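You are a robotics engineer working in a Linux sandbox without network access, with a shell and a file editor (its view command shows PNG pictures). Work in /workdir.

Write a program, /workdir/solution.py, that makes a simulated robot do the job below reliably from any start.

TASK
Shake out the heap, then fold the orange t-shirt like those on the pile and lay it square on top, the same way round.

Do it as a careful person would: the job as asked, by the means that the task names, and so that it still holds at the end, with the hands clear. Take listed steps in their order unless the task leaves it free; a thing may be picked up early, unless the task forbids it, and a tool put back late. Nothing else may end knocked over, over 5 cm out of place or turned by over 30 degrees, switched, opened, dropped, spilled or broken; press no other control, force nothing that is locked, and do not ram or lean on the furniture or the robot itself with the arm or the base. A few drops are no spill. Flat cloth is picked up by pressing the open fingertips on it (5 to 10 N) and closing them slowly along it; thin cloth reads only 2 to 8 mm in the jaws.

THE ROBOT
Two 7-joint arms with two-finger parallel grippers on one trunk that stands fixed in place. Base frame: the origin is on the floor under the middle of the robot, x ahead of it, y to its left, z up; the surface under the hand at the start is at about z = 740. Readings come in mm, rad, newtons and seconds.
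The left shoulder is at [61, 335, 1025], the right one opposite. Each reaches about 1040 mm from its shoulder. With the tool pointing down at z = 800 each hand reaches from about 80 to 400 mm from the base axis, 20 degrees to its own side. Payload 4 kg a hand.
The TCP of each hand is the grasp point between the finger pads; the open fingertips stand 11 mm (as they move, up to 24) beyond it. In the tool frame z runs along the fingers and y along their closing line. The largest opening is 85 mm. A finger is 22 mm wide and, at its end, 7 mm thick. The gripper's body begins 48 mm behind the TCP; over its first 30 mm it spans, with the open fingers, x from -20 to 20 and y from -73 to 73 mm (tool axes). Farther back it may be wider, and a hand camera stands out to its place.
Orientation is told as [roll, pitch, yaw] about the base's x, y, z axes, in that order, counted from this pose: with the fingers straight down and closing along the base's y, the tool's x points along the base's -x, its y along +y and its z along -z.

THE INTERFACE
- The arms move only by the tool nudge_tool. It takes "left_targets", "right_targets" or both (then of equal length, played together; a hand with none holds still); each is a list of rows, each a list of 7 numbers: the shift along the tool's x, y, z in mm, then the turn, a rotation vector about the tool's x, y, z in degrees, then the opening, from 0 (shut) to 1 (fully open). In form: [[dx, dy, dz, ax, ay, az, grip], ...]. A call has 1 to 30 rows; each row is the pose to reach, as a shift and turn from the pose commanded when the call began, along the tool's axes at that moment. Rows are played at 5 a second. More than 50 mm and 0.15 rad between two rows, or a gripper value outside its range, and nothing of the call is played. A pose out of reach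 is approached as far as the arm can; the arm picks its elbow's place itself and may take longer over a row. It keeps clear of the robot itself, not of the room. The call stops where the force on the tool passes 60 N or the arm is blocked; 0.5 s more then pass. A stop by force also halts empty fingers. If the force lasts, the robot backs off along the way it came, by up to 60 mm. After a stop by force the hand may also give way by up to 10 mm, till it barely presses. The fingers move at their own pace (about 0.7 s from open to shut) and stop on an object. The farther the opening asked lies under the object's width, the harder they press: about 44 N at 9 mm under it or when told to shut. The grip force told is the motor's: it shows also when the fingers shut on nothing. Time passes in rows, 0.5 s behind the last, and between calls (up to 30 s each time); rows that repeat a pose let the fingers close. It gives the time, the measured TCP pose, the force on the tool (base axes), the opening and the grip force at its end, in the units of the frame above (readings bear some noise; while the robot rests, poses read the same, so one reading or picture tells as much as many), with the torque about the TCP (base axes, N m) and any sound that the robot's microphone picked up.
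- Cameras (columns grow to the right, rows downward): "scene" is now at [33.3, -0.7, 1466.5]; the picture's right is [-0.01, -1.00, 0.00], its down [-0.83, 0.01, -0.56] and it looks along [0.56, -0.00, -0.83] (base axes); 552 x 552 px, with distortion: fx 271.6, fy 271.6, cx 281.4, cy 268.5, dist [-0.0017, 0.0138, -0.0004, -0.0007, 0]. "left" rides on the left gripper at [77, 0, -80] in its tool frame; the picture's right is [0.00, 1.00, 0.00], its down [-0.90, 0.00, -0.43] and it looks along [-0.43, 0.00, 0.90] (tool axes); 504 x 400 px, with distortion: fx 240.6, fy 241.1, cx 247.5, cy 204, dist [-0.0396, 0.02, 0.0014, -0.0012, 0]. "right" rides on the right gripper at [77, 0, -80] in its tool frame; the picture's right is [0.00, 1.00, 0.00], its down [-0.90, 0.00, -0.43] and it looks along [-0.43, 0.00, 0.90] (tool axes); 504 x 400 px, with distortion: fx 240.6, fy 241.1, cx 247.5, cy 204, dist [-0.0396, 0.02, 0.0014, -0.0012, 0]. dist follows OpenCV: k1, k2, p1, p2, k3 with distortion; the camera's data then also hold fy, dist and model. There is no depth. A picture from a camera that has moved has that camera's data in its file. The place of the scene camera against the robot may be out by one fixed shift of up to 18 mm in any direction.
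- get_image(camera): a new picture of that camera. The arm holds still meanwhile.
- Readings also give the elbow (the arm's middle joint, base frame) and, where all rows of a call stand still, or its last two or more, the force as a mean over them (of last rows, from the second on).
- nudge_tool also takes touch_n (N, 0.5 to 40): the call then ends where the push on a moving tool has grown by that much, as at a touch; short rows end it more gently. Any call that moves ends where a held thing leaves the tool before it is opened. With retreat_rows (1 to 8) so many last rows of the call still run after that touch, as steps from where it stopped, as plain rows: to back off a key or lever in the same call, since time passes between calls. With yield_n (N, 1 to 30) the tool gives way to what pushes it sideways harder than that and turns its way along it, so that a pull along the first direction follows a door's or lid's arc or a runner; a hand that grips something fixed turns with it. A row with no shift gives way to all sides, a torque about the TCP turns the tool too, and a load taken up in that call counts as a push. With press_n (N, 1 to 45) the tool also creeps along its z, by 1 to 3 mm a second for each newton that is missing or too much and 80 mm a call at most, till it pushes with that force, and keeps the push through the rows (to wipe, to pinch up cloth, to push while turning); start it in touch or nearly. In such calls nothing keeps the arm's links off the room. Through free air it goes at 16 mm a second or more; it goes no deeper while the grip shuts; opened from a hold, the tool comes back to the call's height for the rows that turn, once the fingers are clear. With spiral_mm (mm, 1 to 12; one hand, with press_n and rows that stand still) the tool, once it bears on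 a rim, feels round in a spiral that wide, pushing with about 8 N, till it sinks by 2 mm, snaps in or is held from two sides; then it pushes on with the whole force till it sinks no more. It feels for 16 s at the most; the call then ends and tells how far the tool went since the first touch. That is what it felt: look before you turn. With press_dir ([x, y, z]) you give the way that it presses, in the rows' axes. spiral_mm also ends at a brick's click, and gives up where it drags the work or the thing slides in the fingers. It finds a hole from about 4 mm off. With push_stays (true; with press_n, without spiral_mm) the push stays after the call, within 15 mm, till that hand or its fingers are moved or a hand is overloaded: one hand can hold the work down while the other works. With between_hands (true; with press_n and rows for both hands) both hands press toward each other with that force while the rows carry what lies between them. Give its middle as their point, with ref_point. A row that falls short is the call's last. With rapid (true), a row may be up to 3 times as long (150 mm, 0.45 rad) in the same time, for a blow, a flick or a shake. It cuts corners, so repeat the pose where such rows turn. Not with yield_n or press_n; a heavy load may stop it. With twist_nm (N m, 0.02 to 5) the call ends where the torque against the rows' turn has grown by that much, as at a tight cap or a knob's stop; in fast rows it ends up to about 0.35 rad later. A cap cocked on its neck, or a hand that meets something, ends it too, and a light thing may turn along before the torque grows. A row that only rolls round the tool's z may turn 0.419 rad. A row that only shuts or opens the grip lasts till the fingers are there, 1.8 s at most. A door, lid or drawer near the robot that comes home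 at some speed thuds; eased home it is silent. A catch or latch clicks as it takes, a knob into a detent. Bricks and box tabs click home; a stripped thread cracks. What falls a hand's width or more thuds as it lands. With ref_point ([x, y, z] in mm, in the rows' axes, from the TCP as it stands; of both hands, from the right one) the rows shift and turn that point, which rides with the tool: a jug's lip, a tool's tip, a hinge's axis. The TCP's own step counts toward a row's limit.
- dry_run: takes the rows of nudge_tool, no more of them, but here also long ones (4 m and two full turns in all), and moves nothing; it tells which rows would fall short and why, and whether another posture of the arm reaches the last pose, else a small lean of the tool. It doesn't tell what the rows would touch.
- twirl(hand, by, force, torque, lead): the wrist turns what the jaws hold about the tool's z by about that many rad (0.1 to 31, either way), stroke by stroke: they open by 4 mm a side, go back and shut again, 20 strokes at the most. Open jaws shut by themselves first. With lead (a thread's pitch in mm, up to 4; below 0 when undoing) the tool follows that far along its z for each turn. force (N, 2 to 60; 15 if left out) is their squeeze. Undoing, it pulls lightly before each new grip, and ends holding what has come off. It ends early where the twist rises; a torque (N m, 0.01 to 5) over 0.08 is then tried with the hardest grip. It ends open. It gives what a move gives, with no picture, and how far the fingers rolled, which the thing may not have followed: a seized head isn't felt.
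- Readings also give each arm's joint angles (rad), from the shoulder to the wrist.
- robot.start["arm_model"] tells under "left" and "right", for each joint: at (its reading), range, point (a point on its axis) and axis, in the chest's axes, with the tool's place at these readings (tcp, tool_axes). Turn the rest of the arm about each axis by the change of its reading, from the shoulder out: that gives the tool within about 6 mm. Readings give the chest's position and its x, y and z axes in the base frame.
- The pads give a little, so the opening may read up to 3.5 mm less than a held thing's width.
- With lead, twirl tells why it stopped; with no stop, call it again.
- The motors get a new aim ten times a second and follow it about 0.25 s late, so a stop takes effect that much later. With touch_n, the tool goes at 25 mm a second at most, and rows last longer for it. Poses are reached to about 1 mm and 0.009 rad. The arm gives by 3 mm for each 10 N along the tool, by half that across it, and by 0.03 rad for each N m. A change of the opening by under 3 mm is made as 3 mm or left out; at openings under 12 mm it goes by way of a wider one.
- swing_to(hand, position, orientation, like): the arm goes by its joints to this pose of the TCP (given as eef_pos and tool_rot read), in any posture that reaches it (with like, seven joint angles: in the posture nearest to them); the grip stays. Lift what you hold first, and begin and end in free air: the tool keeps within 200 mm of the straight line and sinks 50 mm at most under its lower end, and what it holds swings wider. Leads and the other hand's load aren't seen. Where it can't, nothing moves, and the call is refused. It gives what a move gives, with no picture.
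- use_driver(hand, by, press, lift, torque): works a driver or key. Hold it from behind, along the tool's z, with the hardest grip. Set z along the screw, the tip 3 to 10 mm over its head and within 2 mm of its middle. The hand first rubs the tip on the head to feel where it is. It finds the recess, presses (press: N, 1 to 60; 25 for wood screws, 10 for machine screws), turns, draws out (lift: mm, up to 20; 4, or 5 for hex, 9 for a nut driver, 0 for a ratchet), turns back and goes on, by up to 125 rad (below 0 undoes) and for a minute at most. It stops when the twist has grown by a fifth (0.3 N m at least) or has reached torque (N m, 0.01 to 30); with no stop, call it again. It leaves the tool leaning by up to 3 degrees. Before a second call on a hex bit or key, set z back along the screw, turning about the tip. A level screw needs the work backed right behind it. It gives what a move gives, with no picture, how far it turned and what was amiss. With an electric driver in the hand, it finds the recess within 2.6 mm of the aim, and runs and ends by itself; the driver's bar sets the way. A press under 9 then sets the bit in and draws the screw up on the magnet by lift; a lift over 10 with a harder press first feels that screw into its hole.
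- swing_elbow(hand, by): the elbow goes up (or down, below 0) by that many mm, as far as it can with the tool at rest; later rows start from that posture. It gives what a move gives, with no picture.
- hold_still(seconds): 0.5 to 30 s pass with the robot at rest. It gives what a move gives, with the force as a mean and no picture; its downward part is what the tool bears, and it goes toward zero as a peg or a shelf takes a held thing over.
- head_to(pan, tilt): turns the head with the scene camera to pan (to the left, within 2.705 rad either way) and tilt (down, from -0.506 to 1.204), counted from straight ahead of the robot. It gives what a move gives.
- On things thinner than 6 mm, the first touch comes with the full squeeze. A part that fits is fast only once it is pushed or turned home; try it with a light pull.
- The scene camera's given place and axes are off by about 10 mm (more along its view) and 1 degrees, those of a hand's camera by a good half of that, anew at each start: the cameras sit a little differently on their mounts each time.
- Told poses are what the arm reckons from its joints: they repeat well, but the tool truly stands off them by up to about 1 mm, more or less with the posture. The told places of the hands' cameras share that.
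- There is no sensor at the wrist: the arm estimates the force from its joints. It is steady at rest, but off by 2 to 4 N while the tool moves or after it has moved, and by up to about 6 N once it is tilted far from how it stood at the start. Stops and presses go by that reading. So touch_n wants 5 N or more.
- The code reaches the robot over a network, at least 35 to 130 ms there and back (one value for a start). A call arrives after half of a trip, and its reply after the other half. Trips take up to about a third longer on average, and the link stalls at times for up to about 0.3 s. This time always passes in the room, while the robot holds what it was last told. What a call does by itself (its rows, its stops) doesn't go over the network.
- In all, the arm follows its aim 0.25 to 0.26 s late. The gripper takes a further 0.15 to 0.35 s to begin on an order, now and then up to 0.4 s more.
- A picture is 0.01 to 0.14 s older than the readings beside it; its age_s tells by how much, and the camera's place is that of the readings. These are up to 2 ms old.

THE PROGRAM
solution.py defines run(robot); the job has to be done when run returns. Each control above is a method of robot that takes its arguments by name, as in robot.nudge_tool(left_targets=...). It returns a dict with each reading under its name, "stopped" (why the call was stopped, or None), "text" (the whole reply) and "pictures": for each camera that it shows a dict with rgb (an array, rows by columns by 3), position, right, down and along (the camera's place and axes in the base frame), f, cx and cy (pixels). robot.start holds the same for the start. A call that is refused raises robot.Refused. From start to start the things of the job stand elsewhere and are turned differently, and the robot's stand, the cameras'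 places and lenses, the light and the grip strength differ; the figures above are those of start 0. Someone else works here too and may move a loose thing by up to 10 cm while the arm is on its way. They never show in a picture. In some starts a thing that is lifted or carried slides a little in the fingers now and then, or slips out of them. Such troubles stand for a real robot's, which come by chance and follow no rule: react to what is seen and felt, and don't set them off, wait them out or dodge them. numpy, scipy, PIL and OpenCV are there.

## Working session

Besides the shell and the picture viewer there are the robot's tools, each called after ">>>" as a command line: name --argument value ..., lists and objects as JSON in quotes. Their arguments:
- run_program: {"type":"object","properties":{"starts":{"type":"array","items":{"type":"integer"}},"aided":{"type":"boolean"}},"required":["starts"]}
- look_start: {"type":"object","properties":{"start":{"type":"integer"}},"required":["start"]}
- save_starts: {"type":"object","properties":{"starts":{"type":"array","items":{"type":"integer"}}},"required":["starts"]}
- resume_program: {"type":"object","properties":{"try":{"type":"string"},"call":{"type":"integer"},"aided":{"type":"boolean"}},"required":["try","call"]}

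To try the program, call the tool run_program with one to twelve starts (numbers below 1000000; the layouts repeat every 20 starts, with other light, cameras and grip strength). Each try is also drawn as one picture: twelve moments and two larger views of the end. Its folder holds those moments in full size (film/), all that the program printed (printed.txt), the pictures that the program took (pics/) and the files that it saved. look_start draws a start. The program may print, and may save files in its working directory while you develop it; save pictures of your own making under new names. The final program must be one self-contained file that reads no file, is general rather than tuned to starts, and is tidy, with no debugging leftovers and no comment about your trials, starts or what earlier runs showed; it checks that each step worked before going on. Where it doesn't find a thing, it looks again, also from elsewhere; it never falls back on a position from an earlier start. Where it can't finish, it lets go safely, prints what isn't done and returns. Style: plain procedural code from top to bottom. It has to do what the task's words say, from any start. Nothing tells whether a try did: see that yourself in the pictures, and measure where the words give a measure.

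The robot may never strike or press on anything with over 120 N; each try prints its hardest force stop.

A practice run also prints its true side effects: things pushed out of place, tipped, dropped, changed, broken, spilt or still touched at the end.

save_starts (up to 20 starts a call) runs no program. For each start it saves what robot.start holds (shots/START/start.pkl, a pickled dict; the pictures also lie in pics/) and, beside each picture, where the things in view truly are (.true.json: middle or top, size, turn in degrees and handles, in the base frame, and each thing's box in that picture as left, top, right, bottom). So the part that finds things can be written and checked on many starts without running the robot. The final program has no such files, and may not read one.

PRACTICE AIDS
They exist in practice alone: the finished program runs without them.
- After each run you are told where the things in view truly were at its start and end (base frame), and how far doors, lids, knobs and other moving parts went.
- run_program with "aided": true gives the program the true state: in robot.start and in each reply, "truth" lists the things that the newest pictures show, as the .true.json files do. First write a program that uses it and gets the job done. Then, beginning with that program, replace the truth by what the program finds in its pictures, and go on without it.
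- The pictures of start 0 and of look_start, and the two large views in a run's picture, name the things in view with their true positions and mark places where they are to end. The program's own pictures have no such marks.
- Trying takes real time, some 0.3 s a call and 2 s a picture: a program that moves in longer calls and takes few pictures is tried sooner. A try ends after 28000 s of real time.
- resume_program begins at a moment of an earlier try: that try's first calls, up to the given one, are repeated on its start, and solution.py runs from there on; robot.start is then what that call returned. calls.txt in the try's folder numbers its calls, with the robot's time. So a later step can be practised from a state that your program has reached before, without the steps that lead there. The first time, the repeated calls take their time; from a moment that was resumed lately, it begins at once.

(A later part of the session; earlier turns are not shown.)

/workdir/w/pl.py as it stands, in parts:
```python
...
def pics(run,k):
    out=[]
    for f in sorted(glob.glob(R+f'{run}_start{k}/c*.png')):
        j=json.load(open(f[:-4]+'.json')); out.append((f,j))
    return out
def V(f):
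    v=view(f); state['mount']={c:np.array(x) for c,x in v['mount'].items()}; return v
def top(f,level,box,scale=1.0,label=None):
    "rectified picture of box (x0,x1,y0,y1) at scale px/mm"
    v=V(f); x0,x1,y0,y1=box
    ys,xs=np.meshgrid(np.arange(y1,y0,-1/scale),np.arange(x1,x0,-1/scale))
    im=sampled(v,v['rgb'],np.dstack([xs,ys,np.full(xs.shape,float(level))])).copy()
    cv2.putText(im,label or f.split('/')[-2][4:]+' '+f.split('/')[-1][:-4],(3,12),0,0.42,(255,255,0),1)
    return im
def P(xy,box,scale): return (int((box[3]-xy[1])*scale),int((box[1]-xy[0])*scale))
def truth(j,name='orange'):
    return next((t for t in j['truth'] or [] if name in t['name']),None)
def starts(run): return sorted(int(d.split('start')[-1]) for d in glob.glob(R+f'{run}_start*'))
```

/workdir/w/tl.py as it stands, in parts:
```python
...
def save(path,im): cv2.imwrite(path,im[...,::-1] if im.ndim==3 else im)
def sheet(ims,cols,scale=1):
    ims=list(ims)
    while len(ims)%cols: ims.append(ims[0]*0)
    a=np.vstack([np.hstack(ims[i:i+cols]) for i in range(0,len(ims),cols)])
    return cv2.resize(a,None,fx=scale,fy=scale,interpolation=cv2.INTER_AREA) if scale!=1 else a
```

```bash
cd /workdir/w; cat e_fold.py; cat keys.py v1.py dev.py; cat mk
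```

```text
# ---------------------------------------------------------------- folding

def lying():
    """The points of the shirt as it lies on the table."""
    return cloth_on_table(survey(), level=TABLE + 8, agreement=0.9)[0]


def attempt(step, points, *details):
    """Do a step that begins with a pinch. After a miss, look again and pinch deeper."""
    for deeper in (0, 7, 14):
        try:
            return step(points, deeper, *details)
        except Missed:
            let_go(HANDS)
            points = lying()
    raise Trouble("the cloth could not be pinched")


def take_edge(poses, anchors, detours):
    """Pinch, coming from above by way of points that lie to the side by the detours."""
    move({hand: pose + [*detours.get(hand, (0, 0)), 170, 0, 0, 0, 0] for hand, pose in poses.items()})
    pinch(poses, anchors)


def carry_over(ends, heights, leans):
    """Carry the pinched cloth through an arc to where the fingertips are to end."""
    ways = {}
    for hand, end in ends.items():
        start, lean = tips(hand), state["pose"][hand][3:5]
        ways[hand] = [tips_at(hand, start + (end - start) * (1 - np.cos(np.pi * share)) / 2 + [0, 0, heights[hand] * np.sin(np.pi * share)],
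                              lean=lean + (leans.get(hand, lean) - lean) * share) for share in (0.2, 0.4, 0.6, 0.8, 1)]
    move(ways, 210)


def draw_in(direction, spare):
    """Draw the held flap on until the head camera shows that its fold has nothing to spare for either hand."""
    for _ in range(3):
        left_over = spare(points_of(covered([picture("scene")], orange, TABLE + 14)))
        dev(f"spare {left_over}")
        if max(left_over.values()) < 4:
            return
        move({hand: shifted(hand, [*(np.clip(1.8 * more, 0, 45) * direction), 0]) for hand, more in left_over.items()}, 120, rest=1)


def drop_flap(hands, direction):
    let_go(hands, 0.3)
    move({hand: [shifted(hand, [*(SWEEP * direction), height]) for height in (10, 90)] for hand in hands}, 240)


def fold_line(points, hand):
    """Where a hand's side of the shirt is to fold. The strip narrows towards the hem, which is to lie hidden."""
    width = state["pile"][3] + 3
    if hand == LEFT:
        neck, angle = middle_line(points)
        return placed_on(neck, angle, 0, width / 2), angle - TAPER
    shoulder, angle = left_edge(points)
    return placed_on(shoulder, angle, 0, -width), angle + 2 * TAPER


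def fold_side(points, deeper, far):
    """Turn one side of the shirt over. The far hand takes the hem, the other the sleeve."""
    near, side = OTHER[far], SIDE[far]
    line = origin, angle = fold_line(points, far)
    outward = side * heading(angle + 90)
    along, across = local(points, origin, angle) * [[1], [side]]
    hip = along[abs(across - 50) < 15].max() - 38
    cuff = points[np.argmax(np.where(abs(along - 150) < 35, across, -np.inf))]
    spots = {far: placed_on(origin, angle, hip, side * (across[abs(along - hip) < 8].max() - 15 - deeper)),
             near: points[np.linalg.norm(points - cuff, axis=1) < 36].mean(axis=0) - (2 + deeper) * outward}
    take_edge({far: pinch_pose(far, [*spots[far], TABLE + 10], angle, 0.5, 28),
               near: pinch_pose(near, [*spots[near], TABLE + 14], angle + side * 90, 0.5, 26)},
              {far: -outward, near: heading(angle)}, {near: -150 * outward})
    ends, heights = {}, {}
    for hand, pull, allowance, height in ((far, 4, 18, 18), (near, -4, 85, 28)):
        place, reach = local(tips(hand)[:2], origin, angle) * [1, side]
        ends[hand] = np.r_[placed_on(origin, angle, place + pull, side * (allowance - reach)), TABLE + height]
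        heights[hand] = 0.75 * reach
    carry_over(ends, heights, {near: END_LEAN * outward})

    def spare(seen):
        trend = np.polyfit(STATIONS, beyond(seen, *line, side), 1)
        dev(f"held edge {beyond(seen, *line, side)}")
        return {near: np.polyval(trend, 150), far: np.polyval(trend, hip)}

    draw_in(-outward, spare)
    drop_flap(HANDS, -outward)
    return line


def tuck_sleeve(points, deeper, hand, line):
    """Turn in the end of a sleeve that sticks out of a side fold; tells whether there was one."""
    outward = SIDE[hand] * heading(line[1] + 90)
    along, across = local(points, *line) * [[1], [SIDE[hand]]]
    overhang = across[along < 330].max() - beyond(points, *line, SIDE[hand])[:2].mean()
    if overhang < 22:
        return False
    spot = extremity(points[along < 330], outward) - deeper * outward
    take_edge({hand: pinch_pose(hand, [*spot, TABLE + 14], line[1], 0.36)}, {hand: -outward}, {})
    carry_over({hand: np.r_[spot - (2 * overhang + 60) * outward, TABLE + 45]}, {hand: 50}, {})
    drop_flap([hand], -outward)
    return True


def fold_across(points, deeper):
    """Turn the hem over onto the back, so that the packet is as long as the pile."""
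    middle, angle, length, width = rectangle(points, 0)
    along, across = local(points, middle, angle)
    crease = state["pile"][2] + 6 - length / 2
    poses = {}
    for hand, side in SIDE.items():
        hem = along[abs(across - side * (width / 2 - 45)) < 15].max() - 22 - deeper
        edge = (side * across[abs(along - hem) < 8]).max() - 24
        poses[hand] = pinch_pose(hand, [*placed_on(middle, angle, hem, side * edge), TABLE + 16], angle, 0.5)
    take_edge(poses, {hand: -SIDE[hand] * heading(angle + 90) for hand in HANDS}, {})
    reaches = {hand: local(tips(hand)[:2], middle, angle)[0] - crease for hand in HANDS}
    carry_over({hand: np.r_[placed_on(tips(hand)[:2], angle, 85 - 2 * reach, SIDE[hand]), TABLE + 35] for hand, reach in reaches.items()},
               {hand: 0.66 * reach for hand, reach in reaches.items()}, {hand: (0, -8 * side) for hand, side in SIDE.items()})

    def spare(seen):
        along, across = local(seen, middle, angle)
        return dict.fromkeys(HANDS, along[abs(across) < 90].max(initial=crease) - crease)

    draw_in(-heading(angle), spare)
    drop_flap(HANDS, -heading(angle))


def fold_up(points):
    """Fold the flat shirt into a packet of the pile's size, checking each fold; returns its points."""
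    for hand in HANDS:
        line = attempt(fold_side, points, hand)
        points = lying()
        if attempt(tuck_sleeve, points, hand, line):
            points = lying()
        dev(f"edge {hand} {beyond(points, *line, SIDE[hand])}")
        if abs(beyond(points, *line, SIDE[hand])).max() > STRAIGHT:
            raise Trouble("a side fold is crooked")
    attempt(fold_across, points)
    points = lying()
    if abs(np.subtract(rectangle(points, 0)[2:], state["pile"][2:])).max() > STRAIGHT:
        raise Trouble("the packet is not the size of the pile")
    return points


# ---------------------------------------------------------------- stacking

def take_crease(points, deeper):
    """Pinch the packet near both ends of its crease; returns where the fingers hold it, its direction and length."""
    middle, angle, length, width = rectangle(points, 0)
    along, across = local(points, middle, angle)
    poses = {}
    for hand, side in SIDE.items():
        y = side * (width / 2 - 36)
        spot = placed_on(middle, angle, along[abs(across - y) < 12].max() - 15 - deeper, y)
        lean = -8 * heading(angle) - 22 * (hand == LEFT) * heading(angle + 90)
        poses[hand] = tips_at(hand, [*spot, TABLE + 12], angle - side * 90, 0.6, lean)
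    take_edge(poses, dict.fromkeys(HANDS, -heading(angle)), {hand: (0, 30 * side) for hand, side in SIDE.items()})
    return {hand: local(tips(hand)[:2], middle, angle) for hand in HANDS}, angle, length


def stack(points):
    """Lift the packet by its crease and lay it on the pile, collar first, which turns its front up."""
    state["pile"] = middle, angle, _, _ = rectangle(cloth_on_table(look_at_pile(), teal, state["pile top"])[0], state["pile"][1])
    grips, turned, length = attempt(take_crease, points)
    drops = {hand: length / 2 + grips[hand][0] for hand in HANDS}
    move({hand: [shifted(hand, [*(-back * heading(turned)), up]) for back, up in
                 ((0, 50), (30, 190), (60, drops[hand] + state["pile top"] - TABLE + 50))] for hand in HANDS}, 240, rest=2)
    dev("strip hangs")
    leans = {LEFT: (0, -30), RIGHT: (0, -np.clip((-460 - middle[1]) / 4, 0, 20))}

    def over_pile(hand, along, height):
        spot = placed_on(middle, angle, along - 4, grips[hand][1] + SIDE[hand])
        return tips_at(hand, [*spot, state["pile top"] + height], angle - SIDE[hand] * 90, lean=leans[hand])

    move({hand: over_pile(hand, length / 2 + 5, drops[hand] + 40) for hand in HANDS}, 220, rest=5)
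    dev("over pile")
    move({hand: [over_pile(hand, length / 2 - 15, drops[hand] - 15)]
          + [over_pile(hand, short - grips[hand][0], height) for short, height in ((60, 65), (12, 32), (0, 22))] for hand in HANDS}, 160)
    let_go(HANDS, 0.3)
    back = -30 * heading(angle)
    move({hand: [shifted(hand, [*back, 2]), shifted(hand, [*back, 45]), shifted(hand, (70, 0, 110))] for hand in HANDS}, 150)


def faults():
    """What is wrong with the shirt on the pile."""
    middle, angle, length, width = state["pile"]
    points, printed = cloth_on_table(look_at_pile(), level=state["pile top"] + 20)
    along, across = local(points, middle, angle)
    overhang = np.array([along.max(), -along.min(), across.max(), -across.min()]) - np.repeat([length, width], 2) / 2
    dev(f"overhang {overhang} fill {len(points) * CELL ** 2 / (np.ptp(along) * np.ptp(across)):.2f} printed {printed}")
    found = []
    if not printed:
        found.append("its front is not on top")
    if abs(overhang).max() > 25 or max(abs(overhang[:2].sum()), abs(overhang[2:].sum())) > 25:
        found.append("it does not match the edges of the pile")
    return found


def step_back():
    """Put down whatever the hands hold and raise them."""
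    if state["held"]:
        play({hand: [tips_at(hand, [520, state["lane"] + SIDE[hand] * 120, height]) for height in (max(tips(hand)[2], 1150), TABLE + 100)]
              for hand in state["held"]}, 250)
    let_go(HANDS)
    play({hand: shifted(hand, (0, 0, max(0, 1050 - state["pose"][hand][2]))) for hand in HANDS}, 240)


def run(robot):
    wake_up(robot)
    for _ in range(ROUNDS):
        try:
            stack(fold_up(open_out()))
            amiss = faults()
        except Trouble as trouble:
            amiss = [str(trouble)]
        if not amiss:
            print("The shirt is folded and lies on the pile.")
            return
        print("Not done:", "; ".join(amiss))
    step_back()

KEYS = {(449, 102): 0, (441, 132): 1, (436, 145): 2, (452, 84): 3, (408, 213): 4, (446, 112): 5, (430, 162): 6, (432, 156): 7, (506, 199): 8, (444, 118): 9, (448, 102): 10, (447, 110): 11, (438, 140): 12, (426, 174): 13, (434, 152): 14, (453, 84): 15, (437, 144): 16, (427, 168): 17, (428, 166): 18, (440, 134): 19}

TRACED = "wake_up calibrate look_at_pile survey shake take_heap take_end take_lowest hold_up take_apex lay_towards take_hem lay_sideways lay_away fold_line fold_side draw_in tuck_sleeve fold_across take_crease stack faults pinch unpinch let_go find_hem lies_flat rectangle cloth_on_table step_back"
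TIME_CAP, ROUNDS, STRAIGHT = 330, 1, 60
def dev(what):
    log("  DEV", what)
    for c in {"strip hangs": ["scene"], "over pile": ["scene"]}.get(what, []):
        picture(c)
    if what.startswith("overhang"):
        print(what)
        c = state["pile"][0]
        move({LEFT: pose_at(LEFT, [c[0], c[1] + 380, 930], -90, 0, (0, -60)), RIGHT: pose_at(RIGHT, [c[0] - 60, c[1], 1150], 0, 0, (12, 0))})
        for c in CAMERAS: picture(c)
def vary(robot):
    global END_LEAN, SWEEP, TAPER, LAY
    k = KEYS.get(tuple(np.round(robot.start["left_eef_pos"][:2]).astype(int)), -1)
    n = {0: 0, 4: 1, 8: 2, 9: 3, 12: 4, 13: 5, 14: 6, 15: 7, 16: 8, 17: 9, 18: 10, 19: 11}.get(k, 0)
    END_LEAN = (26, 55)[n % 2]
    SWEEP = (15, 15, 40)[n % 3]
    TAPER = (0.9, 1.6)[n // 2 % 2]
    LAY = ((225, 35, 325, 860), (205, 25, 335, 870), (225, 20, 365, 885))[n // 4]
    print("variant", k, END_LEAN, SWEEP, TAPER, LAY); log("variant", k, END_LEAN, SWEEP, TAPER, LAY)

# ---------------------------------------------------------------- DEV
import time, json, sys, traceback
np.set_printoptions(precision=1, suppress=True, linewidth=200, threshold=24)
LOG = open("log.txt", "w")
STACK = []
def log(*a):
    print(*a, file=LOG, flush=True)
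class TimeUp(BaseException):
    pass

class Spy:
    def __init__(self, robot):
        self.r = robot; self.start = robot.start; self.Refused = robot.Refused; self.n = 0; self.t0 = time.time(); self.t = 0
    def __getattr__(self, name):
        def call(**kw):
            if self.t > TIME_CAP and name != "get_image":
                raise TimeUp
            r = getattr(self.r, name)(**kw)
            self.n += 1; self.t = r.get("time_s") or self.t
            who = STACK[::-1][:2]
            s = f"#{self.n} [{self.t}|{time.time()-self.t0:.0f}] {'<'.join(who)}"
            if name == "get_image":
                s += " shot " + kw["camera"]
                p = r["pictures"][kw["camera"]]
                cv2.imwrite(f"c{self.n:03d}_{kw['camera']}.png", p["rgb"][..., ::-1])
                json.dump({k: (np.asarray(v).tolist()) for k, v in p.items() if k != "rgb"} | {"who": STACK, "t": self.t, "tips": {h: tips(h).tolist() for h in HANDS}, "opening": {h: state["reading"][h + "_opening"] for h in HANDS}, "truth": r.get("truth"), "mount": {c: state["mount"][c].tolist() for c in CAMERAS}}, open(f"c{self.n:03d}_{kw['camera']}.json", "w"))
                for t in r.get("truth") or []:
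                    state.setdefault("truth", {})[t["name"]] = t
                    if "orange" in t["name"] and "own_corners" in t:
                        s += f" own {np.array(t['own_corners'], int).tolist()} neck {t['neck']} open {t['lies_open']} top {t['top_z']}"
            elif "left_eef_pos" in r:
                state["reading"] = r
                for h in HANDS:
                    if name != "nudge_tool" or h + "_targets" in kw:
                        s += f" |{h[0]} {measured(h).round().astype(int).tolist()} F{np.round(r[h+'_contact_force']).astype(int).tolist()} o{r[h+'_opening']} g{r[h+'_grasp_force']:.0f}"
                if name == "nudge_tool": s += f" rows {len(kw.get('left_targets') or kw.get('right_targets'))}"
                else: s += " " + name
                s += " J" + " ".join(str(np.round(r[h + "_joint angles"][:3], 1).tolist()).replace(" ", "") for h in HANDS)
                if r["right_elbow"][1] < -520: s += f" ELBOW {r['right_elbow']}"
                extra = [l[:190] for l in r["text"].split("\n") if not l.startswith(("left_", "right_", "chest", "head", "time", "left j", "right j", "truth", "stops so", "hardest"))]
                if extra: s += f"\n      !! {extra} J {r['left_joint angles']} {r['right_joint angles']}"
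            log(s)
            return r
        return call

def brief(v):
    if isinstance(v, np.ndarray) and v.size > 24: return f"<{len(v)} pts {v.min(0)}..{v.max(0)}>"
    if isinstance(v, dict): return "{" + ", ".join(f"{k}: {brief(x)}" for k, x in v.items()) + "}" if "rgb" not in v else "view"
    if isinstance(v, (tuple, list)): return "(" + ", ".join(brief(x) for x in v) + ")"
    if isinstance(v, (float, np.floating)): return f"{v:.1f}"
    return str(v)

def traced(f):
    def g(*a, **k):
        STACK.append(f.__name__)
        try:
            if f.__name__ in ARGS: log(f"  > {f.__name__}{brief(a)}")
            r = f(*a, **k)
            if r is not None and f.__name__ not in ("survey", "look_at_pile"): log(f"  < {f.__name__} = {brief(r)}" + (f" span {span():.0f}" if f.__name__ == "hold_up" else ""))
            return r
        except Trouble as e:
            if not getattr(e, "seen", 0): e.seen = 1; log(f"  TROUBLE in {f.__name__}: {e}")
            raise
        finally:
            STACK.pop()
    return g
ARGS = "take_apex lay_towards fold_side take_hem take_lowest pinch".split()
for _n in TRACED.split():
    globals()[_n] = traced(globals()[_n])

_run = run
def run(robot):
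    vary(robot)
    try:
        _run(Spy(robot))
    except TimeUp:
        print("TIME CAP")
    except Exception:
        traceback.print_exc(file=LOG); print(traceback.format_exc()[-600:])
    log("mount", state["mount"], "pile", brief(state.get("pile")), state.get("pile top"), "truth", state.get("truth", {}).get("folded teal t-shirt"))
#!/bin/bash
cd /workdir/w; cat "$@" > ../solution.py; python3 -m py_compile ../solution.py && date
```

```bash
cd /workdir/w; cat pl.py; cat tmp/r1.py; cat tmp/r2.py; ls ../runs | tail -30; ls ../runs/010_start0 ../runs/010_start0/* | head -120; nproc
```

```text
import sys; sys.path.insert(0,'/workdir/w')
from tl import *
g=lib('a_head.py','b_arm.py','c_eye.py')
globals().update({k:v for k,v in g.items() if not k.startswith('__')})
np.set_printoptions(precision=1,suppress=True,linewidth=200)
R='/workdir/runs/'
def pics(run,k):
    out=[]
    for f in sorted(glob.glob(R+f'{run}_start{k}/c*.png')):
        j=json.load(open(f[:-4]+'.json')); out.append((f,j))
    return out
def V(f):
    v=view(f); state['mount']={c:np.array(x) for c,x in v['mount'].items()}; return v
def top(f,level,box,scale=1.0,label=None):
    "rectified picture of box (x0,x1,y0,y1) at scale px/mm"
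    v=V(f); x0,x1,y0,y1=box
    ys,xs=np.meshgrid(np.arange(y1,y0,-1/scale),np.arange(x1,x0,-1/scale))
    im=sampled(v,v['rgb'],np.dstack([xs,ys,np.full(xs.shape,float(level))])).copy()
    cv2.putText(im,label or f.split('/')[-2][4:]+' '+f.split('/')[-1][:-4],(3,12),0,0.42,(255,255,0),1)
    return im
def P(xy,box,scale): return (int((box[3]-xy[1])*scale),int((box[1]-xy[0])*scale))
def truth(j,name='orange'):
    return next((t for t in j['truth'] or [] if name in t['name']),None)
def starts(run): return sorted(int(d.split('start')[-1]) for d in glob.glob(R+f'{run}_start*'))
import sys; sys.path.insert(0,'/workdir/w')
from pl import *
run=sys.argv[1]; ks=[int(a) for a in sys.argv[2:]] or starts(run)
ims=[]
for k in ks:
    A=pics(run,k)
    F=[f for f,j in A if j['who'][-2:]==['faults','look_at_pile']]
    if not F: continue
    t=[truth(jj,'teal') for _,jj in A if truth(jj,'teal')][-1]; c=np.array(t['centre'][:2]); a=t['yaw']+90
    v=V(F[-1]); sc=1.0
    u,w=np.meshgrid(np.arange(200,-200,-1/sc),np.arange(225,-225,-1/sc))
    xy=c+w[...,None]*heading(a)+u[...,None]*heading(a+90)
    im=sampled(v,v['rgb'],np.dstack([xy,np.full(u.shape,797.)])).copy()
    Q=lambda al,ac:(int((200-ac)*sc),int((225-al)*sc))
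    cv2.rectangle(im,Q(186,143),Q(-186,-143),(255,255,0),1); cv2.line(im,Q(225,0),Q(195,0),(255,255,0),1)
    o=[truth(jj) for _,jj in A if truth(jj)][-1]
    for p in o['corners']: cv2.circle(im,Q(*local(np.array(p[:2]),c,a)),3,(0,255,0),-1)
    for p in o['own_corners']+[o['neck']]: cv2.circle(im,Q(*local(np.array(p[:2]),c,a)),3,(0,0,255),-1)
    cv2.putText(im,f"{k} top {o['top_z']:.0f}",(3,14),0,0.5,(255,255,0),1)
    print(k,'corners',np.round([local(np.array(p[:2]),c,a) for p in o['corners']]).astype(int).tolist(),'neck',local(np.array(o['neck'][:2]),c,a),'top',o['top_z'])
    ims.append(im)
save('/workdir/w/tmp/o.png',sheet(ims,4))
import sys,re; sys.path.insert(0,'/workdir/w')
from pl import *
run=sys.argv[1]; ks=[int(a) for a in sys.argv[2:]] or starts(run)
ims=[]
for k in ks:
    A=pics(run,k); L=open(R+f'{run}_start{k}/log.txt').read()
    H=[(f,j) for f,j in A if j['who'][-1:]==['stack']]
    if len(H)<2: continue
    S=[(f,j) for f,j in A if j['who']==['survey']]
    pk=cloth_on_table([V(f) for f,j in S[-3:]],level=748,agreement=0.9)[0]; m,a,l,w=rectangle(pk,0)
    st=cloth_on_table([V(f) for f,j in S[-6:-3]],level=748,agreement=0.9)[0]; m0,a0,l0,w0=rectangle(st,0)
    n=np.array(truth(S[-1][1])['neck'][:2]); n0=np.array(truth(S[-4][1])['neck'][:2])
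    t=[truth(jj,'teal') for _,jj in A if truth(jj,'teal')][-1]; c=np.array(t['centre'][:2]); pa=t['yaw']+90
    out=f"{k:2d} strip a{a0:5.1f} neck {local(n0,m0,a0)[1]:4.0f} | packet a{a:5.1f} neck {local(n,m,a)[1]:4.0f} |"
    for (f,j),an in zip(H[-2:],(a,pa)):
        T=np.array([j['tips'][h] for h in HANDS]); o=truth(j); d=np.array(o['neck'])-T.mean(0)
        out+=f" hang {local(d[:2],0,an)} dz {d[2]:.0f} tilt {T[0,2]-T[1,2]:.0f} z {o['neck'][2]:.0f}|"
    o=[truth(jj) for _,jj in A if truth(jj)][-1]
    out+=f" grips mid {local(T.mean(0)[:2],c,pa)[1]:.0f} end {local(np.array(o['neck'][:2]),c,pa)}"
    print(out, re.findall(r'take_crease = \(\{(.*?)\}',L)[-1])
    box=(200,940,-130,290); b2=(200,640,-130,290)
    im=top(S[-4][0],748,box,0.5,str(k)); im2=top(S[-1][0],755,b2,0.5,' ')
    h=cv2.resize(V(H[-2][0])['rgb'][130:340,130:340],(210,210))
    ims.append(np.vstack([im,im2,h]))
save('/workdir/w/tmp/o.png',sheet(ims,6,1.2))
008_start3
008_start4
008_start5
008_start6
008_start7
008_start8
009_start0
009_start1
009_start10
009_start11
009_start19
009_start2
009_start3
009_start4
009_start5
009_start6
009_start7
009_start8
010_start0
010_start12
010_start13
010_start14
010_start15
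010_start16
010_start17
010_start18
010_start19
010_start4
010_start8
010_start9
../runs/010_start0/c005_left.json
../runs/010_start0/c005_left.png
../runs/010_start0/c006_right.json
../runs/010_start0/c006_right.png
../runs/010_start0/c008_left.json
../runs/010_start0/c008_left.png
../runs/010_start0/c009_right.json
../runs/010_start0/c009_right.png
../runs/010_start0/c011_left.json
../runs/010_start0/c011_left.png
../runs/010_start0/c012_right.json
../runs/010_start0/c012_right.png
../runs/010_start0/c013_scene.json
../runs/010_start0/c013_scene.png
../runs/010_start0/c015_left.json
../runs/010_start0/c015_left.png
../runs/010_start0/c016_right.json
../runs/010_start0/c016_right.png
../runs/010_start0/c017_scene.json
../runs/010_start0/c017_scene.png
../runs/010_start0/c023_scene.json
../runs/010_start0/c023_scene.png
../runs/010_start0/c025_right.json
../runs/010_start0/c025_right.png
../runs/010_start0/c032_scene.json
../runs/010_start0/c032_scene.png
../runs/010_start0/c036_right.json
../runs/010_start0/c036_right.png
../runs/010_start0/c043_scene.json
../runs/010_start0/c043_scene.png
../runs/010_start0/c049_left.json
../runs/010_start0/c049_left.png
../runs/010_start0/c050_right.json
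../runs/010_start0/c050_right.png
../runs/010_start0/c051_scene.json
../runs/010_start0/c051_scene.png
../runs/010_start0/c058_scene.json
../runs/010_start0/c058_scene.png
../runs/010_start0/c065_left.json
../runs/010_start0/c065_left.png
../runs/010_start0/c066_right.json
../runs/010_start0/c066_right.png
../runs/010_start0/c067_scene.json
../runs/010_start0/c067_scene.png
../runs/010_start0/c072_scene.json
../runs/010_start0/c072_scene.png
../runs/010_start0/c074_scene.json
../runs/010_start0/c074_scene.png
../runs/010_start0/c078_left.json
../runs/010_start0/c078_left.png
../runs/010_start0/c079_right.json
../runs/010_start0/c079_right.png
../runs/010_start0/c080_scene.json
../runs/010_start0/c080_scene.png
../runs/010_start0/c085_scene.json
../runs/010_start0/c085_scene.png
../runs/010_start0/c087_scene.json
../runs/010_start0/c087_scene.png
../runs/010_start0/c089_scene.json
../runs/010_start0/c089_scene.png
../runs/010_start0/c093_left.json
../runs/010_start0/c093_left.png
../runs/010_start0/c094_right.json
../runs/010_start0/c094_right.png
../runs/010_start0/c095_scene.json
../runs/010_start0/c095_scene.png
../runs/010_start0/c100_scene.json
../runs/010_start0/c100_scene.png
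../runs/010_start0/c102_scene.json
../runs/010_start0/c102_scene.png
../runs/010_start0/c106_left.json
../runs/010_start0/c106_left.png
../runs/010_start0/c107_right.json
../runs/010_start0/c107_right.png
../runs/010_start0/c108_scene.json
../runs/010_start0/c108_scene.png
../runs/010_start0/c110_right.json
../runs/010_start0/c110_right.png
../runs/010_start0/c115_scene.json
../runs/010_start0/c115_scene.png
../runs/010_start0/c117_scene.json
../runs/010_start0/c117_scene.png
../runs/010_start0/c122_right.json
../runs/010_start0/c122_right.png
../runs/010_start0/c124_left.json
../runs/010_start0/c124_left.png
../runs/010_start0/c125_right.json
../runs/010_start0/c125_right.png
../runs/010_start0/c126_scene.json
../runs/010_start0/c126_scene.png
../runs/010_start0/calls.txt
../runs/010_start0/film.png
../runs/010_start0/log.txt
../runs/010_start0/printed.txt
../runs/010_start0/solution.py

../runs/010_start0:
c005_left.json
c005_left.png
c006_right.json
c006_right.png
c008_left.json
c008_left.png
c009_right.json
c009_right.png
c011_left.json
c011_left.png
c012_right.json
c012_right.png
c013_scene.json
c013_scene.png
c015_left.json
c015_left.png
c016_right.json
c016_right.png
c017_scene.json
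c017_scene.png
c023_scene.json
c023_scene.png
c025_right.json
2
```

```bash
cd /workdir/w; python tmp/r1.py 010
```

```text
0 corners [[-178, 120], [-160, -143], [197, -84], [192, 104]] neck [190.5  20.4] top 829.0
4 corners [[-169, 127], [-172, -140], [155, -162], [170, 93]] neck [177.9 -26.3] top 830.0
8 corners [[-178, -123], [148, -124], [168, 105], [-165, 136]] neck [166.6  -3.4] top 826.0
9 corners [[-168, 127], [-165, -152], [162, -156], [157, 114]] neck [162.7 -17.8] top 825.0
12 corners [[-180, 136], [-165, -134], [170, -100], [154, 135]] neck [176.7  18.7] top 833.0
13 corners [[-175, 125], [-179, -146], [171, -132], [156, 108]] neck [174.7 -11.5] top 819.0
14 corners [[-156, -133], [164, -132], [162, 120], [-171, 111]] neck [173.3   7.2] top 827.0
15 corners [[-163, 123], [-169, -149], [149, -163], [161, 128]] neck [171.7 -18. ] top 827.0
16 corners [[-162, -128], [159, -141], [168, 112], [-173, 141]] neck [174.9  -3.7] top 827.0
17 corners [[-156, 129], [-180, -130], [156, -153], [165, 96]] neck [173.7 -24.2] top 836.0
18 corners [[-160, -130], [152, -137], [159, 123], [-166, 119]] neck [164.5  13.9] top 832.0
19 corners [[-171, 127], [-176, -132], [156, -129], [188, 73]] neck [168.9  -1. ] top 827.0
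```

View /workdir/w/tmp/o.png

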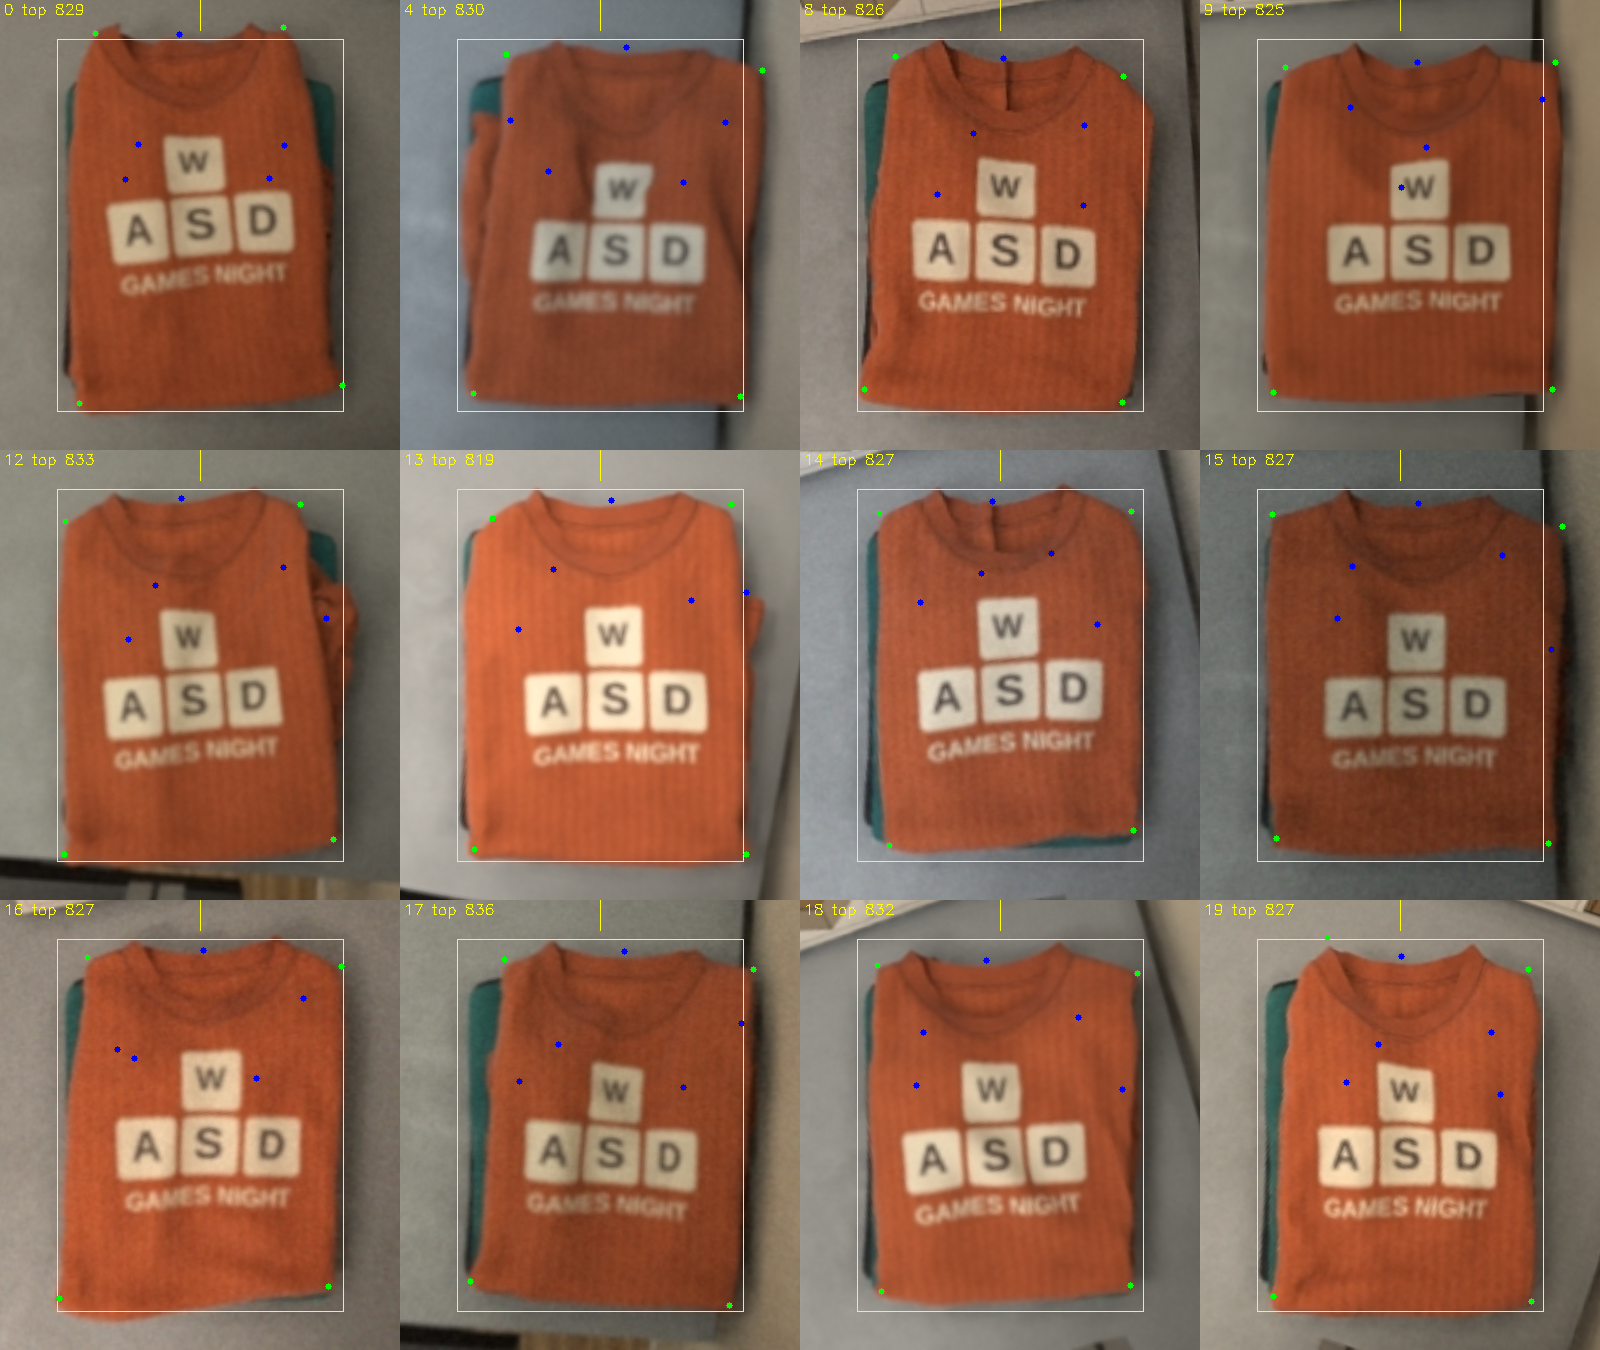

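```bash
cd /workdir/w; cat > tmp/r3.py <<'E'
import sys; sys.path.insert(0,'/workdir/w')
from pl import *
run=sys.argv[1]; ks=[int(a) for a in sys.argv[2:]] or starts(run)
ims=[]
for k in ks:
    A=pics(run,k)
    F=[f for f,j in A if j['who'][-1:]==['faults'] and 'left' in f]
    if not F: continue
    im=V(F[-1])['rgb'][20:260,52:452].copy(); cv2.putText(im,str(k),(3,14),0,0.5,(255,255,0),1)
    ims.append(im)
save('/workdir/w/tmp/o.png',sheet(ims,4))
print(json.dumps(A[-1][1]['truth'],indent=0)[:3000].replace('\n',' '))
E
python tmp/r3.py 010
```

```text
[ { "name": "orange t-shirt", "centre": [ 466.0, -445.0, 797.0 ], "corners": [ [ 281.0, -367.0, 794.0 ], [ 360.0, -613.0, 790.0 ], [ 673.0, -502.0, 786.0 ], [ 638.0, -301.0, 774.0 ] ], "top_z": 827.0, "own_corners": [ [ 553.0, -384.0, 798.0 ], [ 601.0, -487.0, 785.0 ], [ 546.0, -516.0, 805.0 ], [ 507.0, -366.0, 810.0 ] ], "lies_open": 0.27, "neck": [ 644.0, -377.0, 781.0 ] }, { "name": "folded teal t-shirt", "centre": [ 484.0, -431.0, 769.0 ], "size": [ 286.0, 372.0, 20.0 ], "yaw": -71.0, "tilt": 0, "foot_top_z": [ 760.0, 779.0 ] }, { "name": "folded black t-shirt", "centre": [ 495.0, -424.0, 749.0 ], "size": [ 286.0, 372.0, 20.0 ], "yaw": -74.0, "tilt": 0, "foot_top_z": [ 736.0, 762.0 ] } ]
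```

View /workdir/w/tmp/o.png

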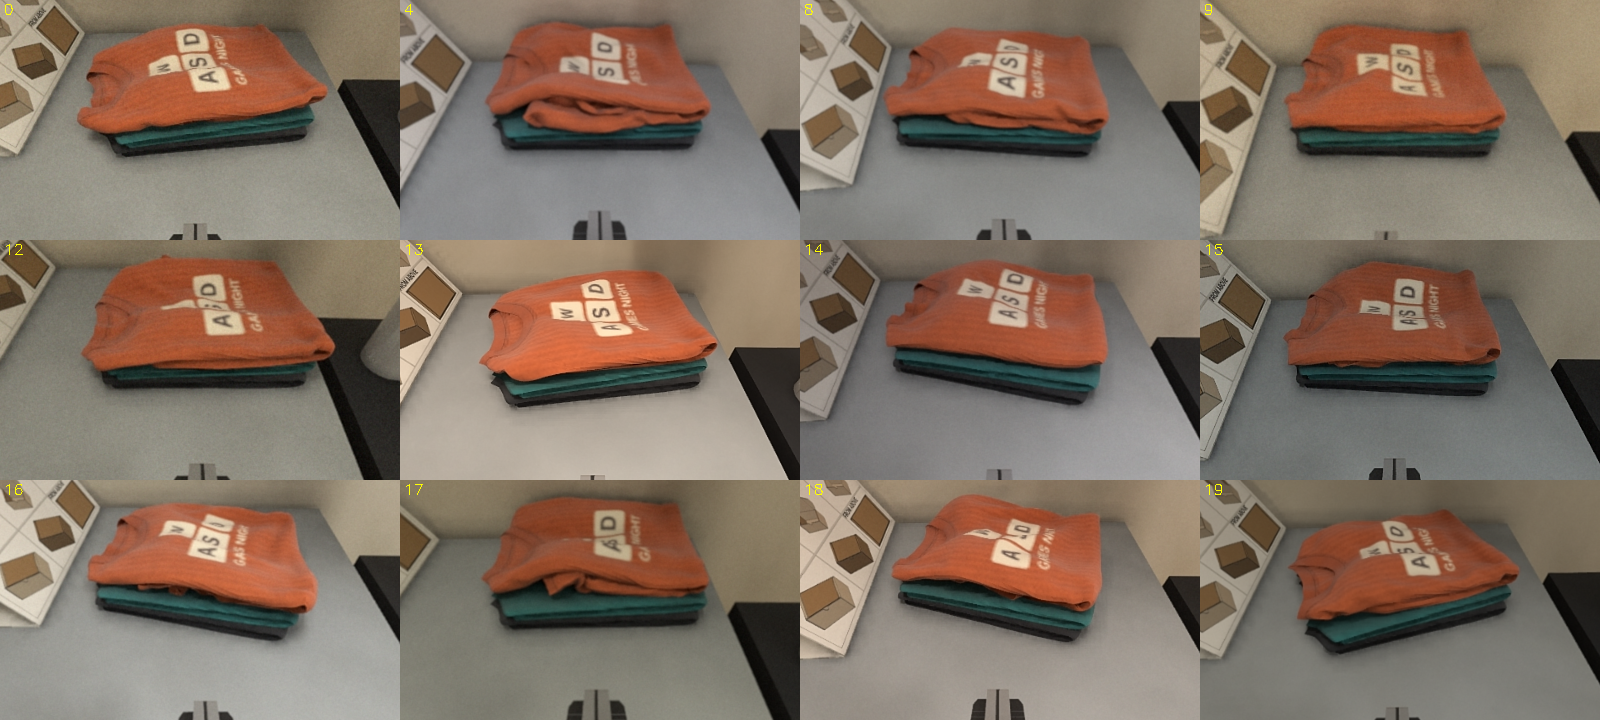

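```bash
cd /workdir/w; cat > tmp/r4.py <<'E'
import sys; sys.path.insert(0,'/workdir/w')
from pl import *
run=sys.argv[1]; ks=[int(a) for a in sys.argv[2:]] or starts(run)
ims=[]
for k in ks:
    A=pics(run,k)
    S=[(f,j) for f,j in A if j['who']==['survey'] or j['who'][-1:]==['survey']]
    box=(190,930,-290,450)
    for i,c in ((-12,0),(-9,0),(-6,1),(-3,0)):
        f,j=S[i+c]
        im=top(f,748,box,0.54,f"{k} top {truth(j)['top_z']:.0f}")
        o=truth(j)
        for p in o['own_corners']+[o['neck']]: cv2.circle(im,P(p,box,0.54),2,(0,0,255),-1)
        ims.append(im)
save('/workdir/w/tmp/o.png',sheet(ims,4))
E
python tmp/r4.py 010 13 15 17 19
```

```text
(no output)
```

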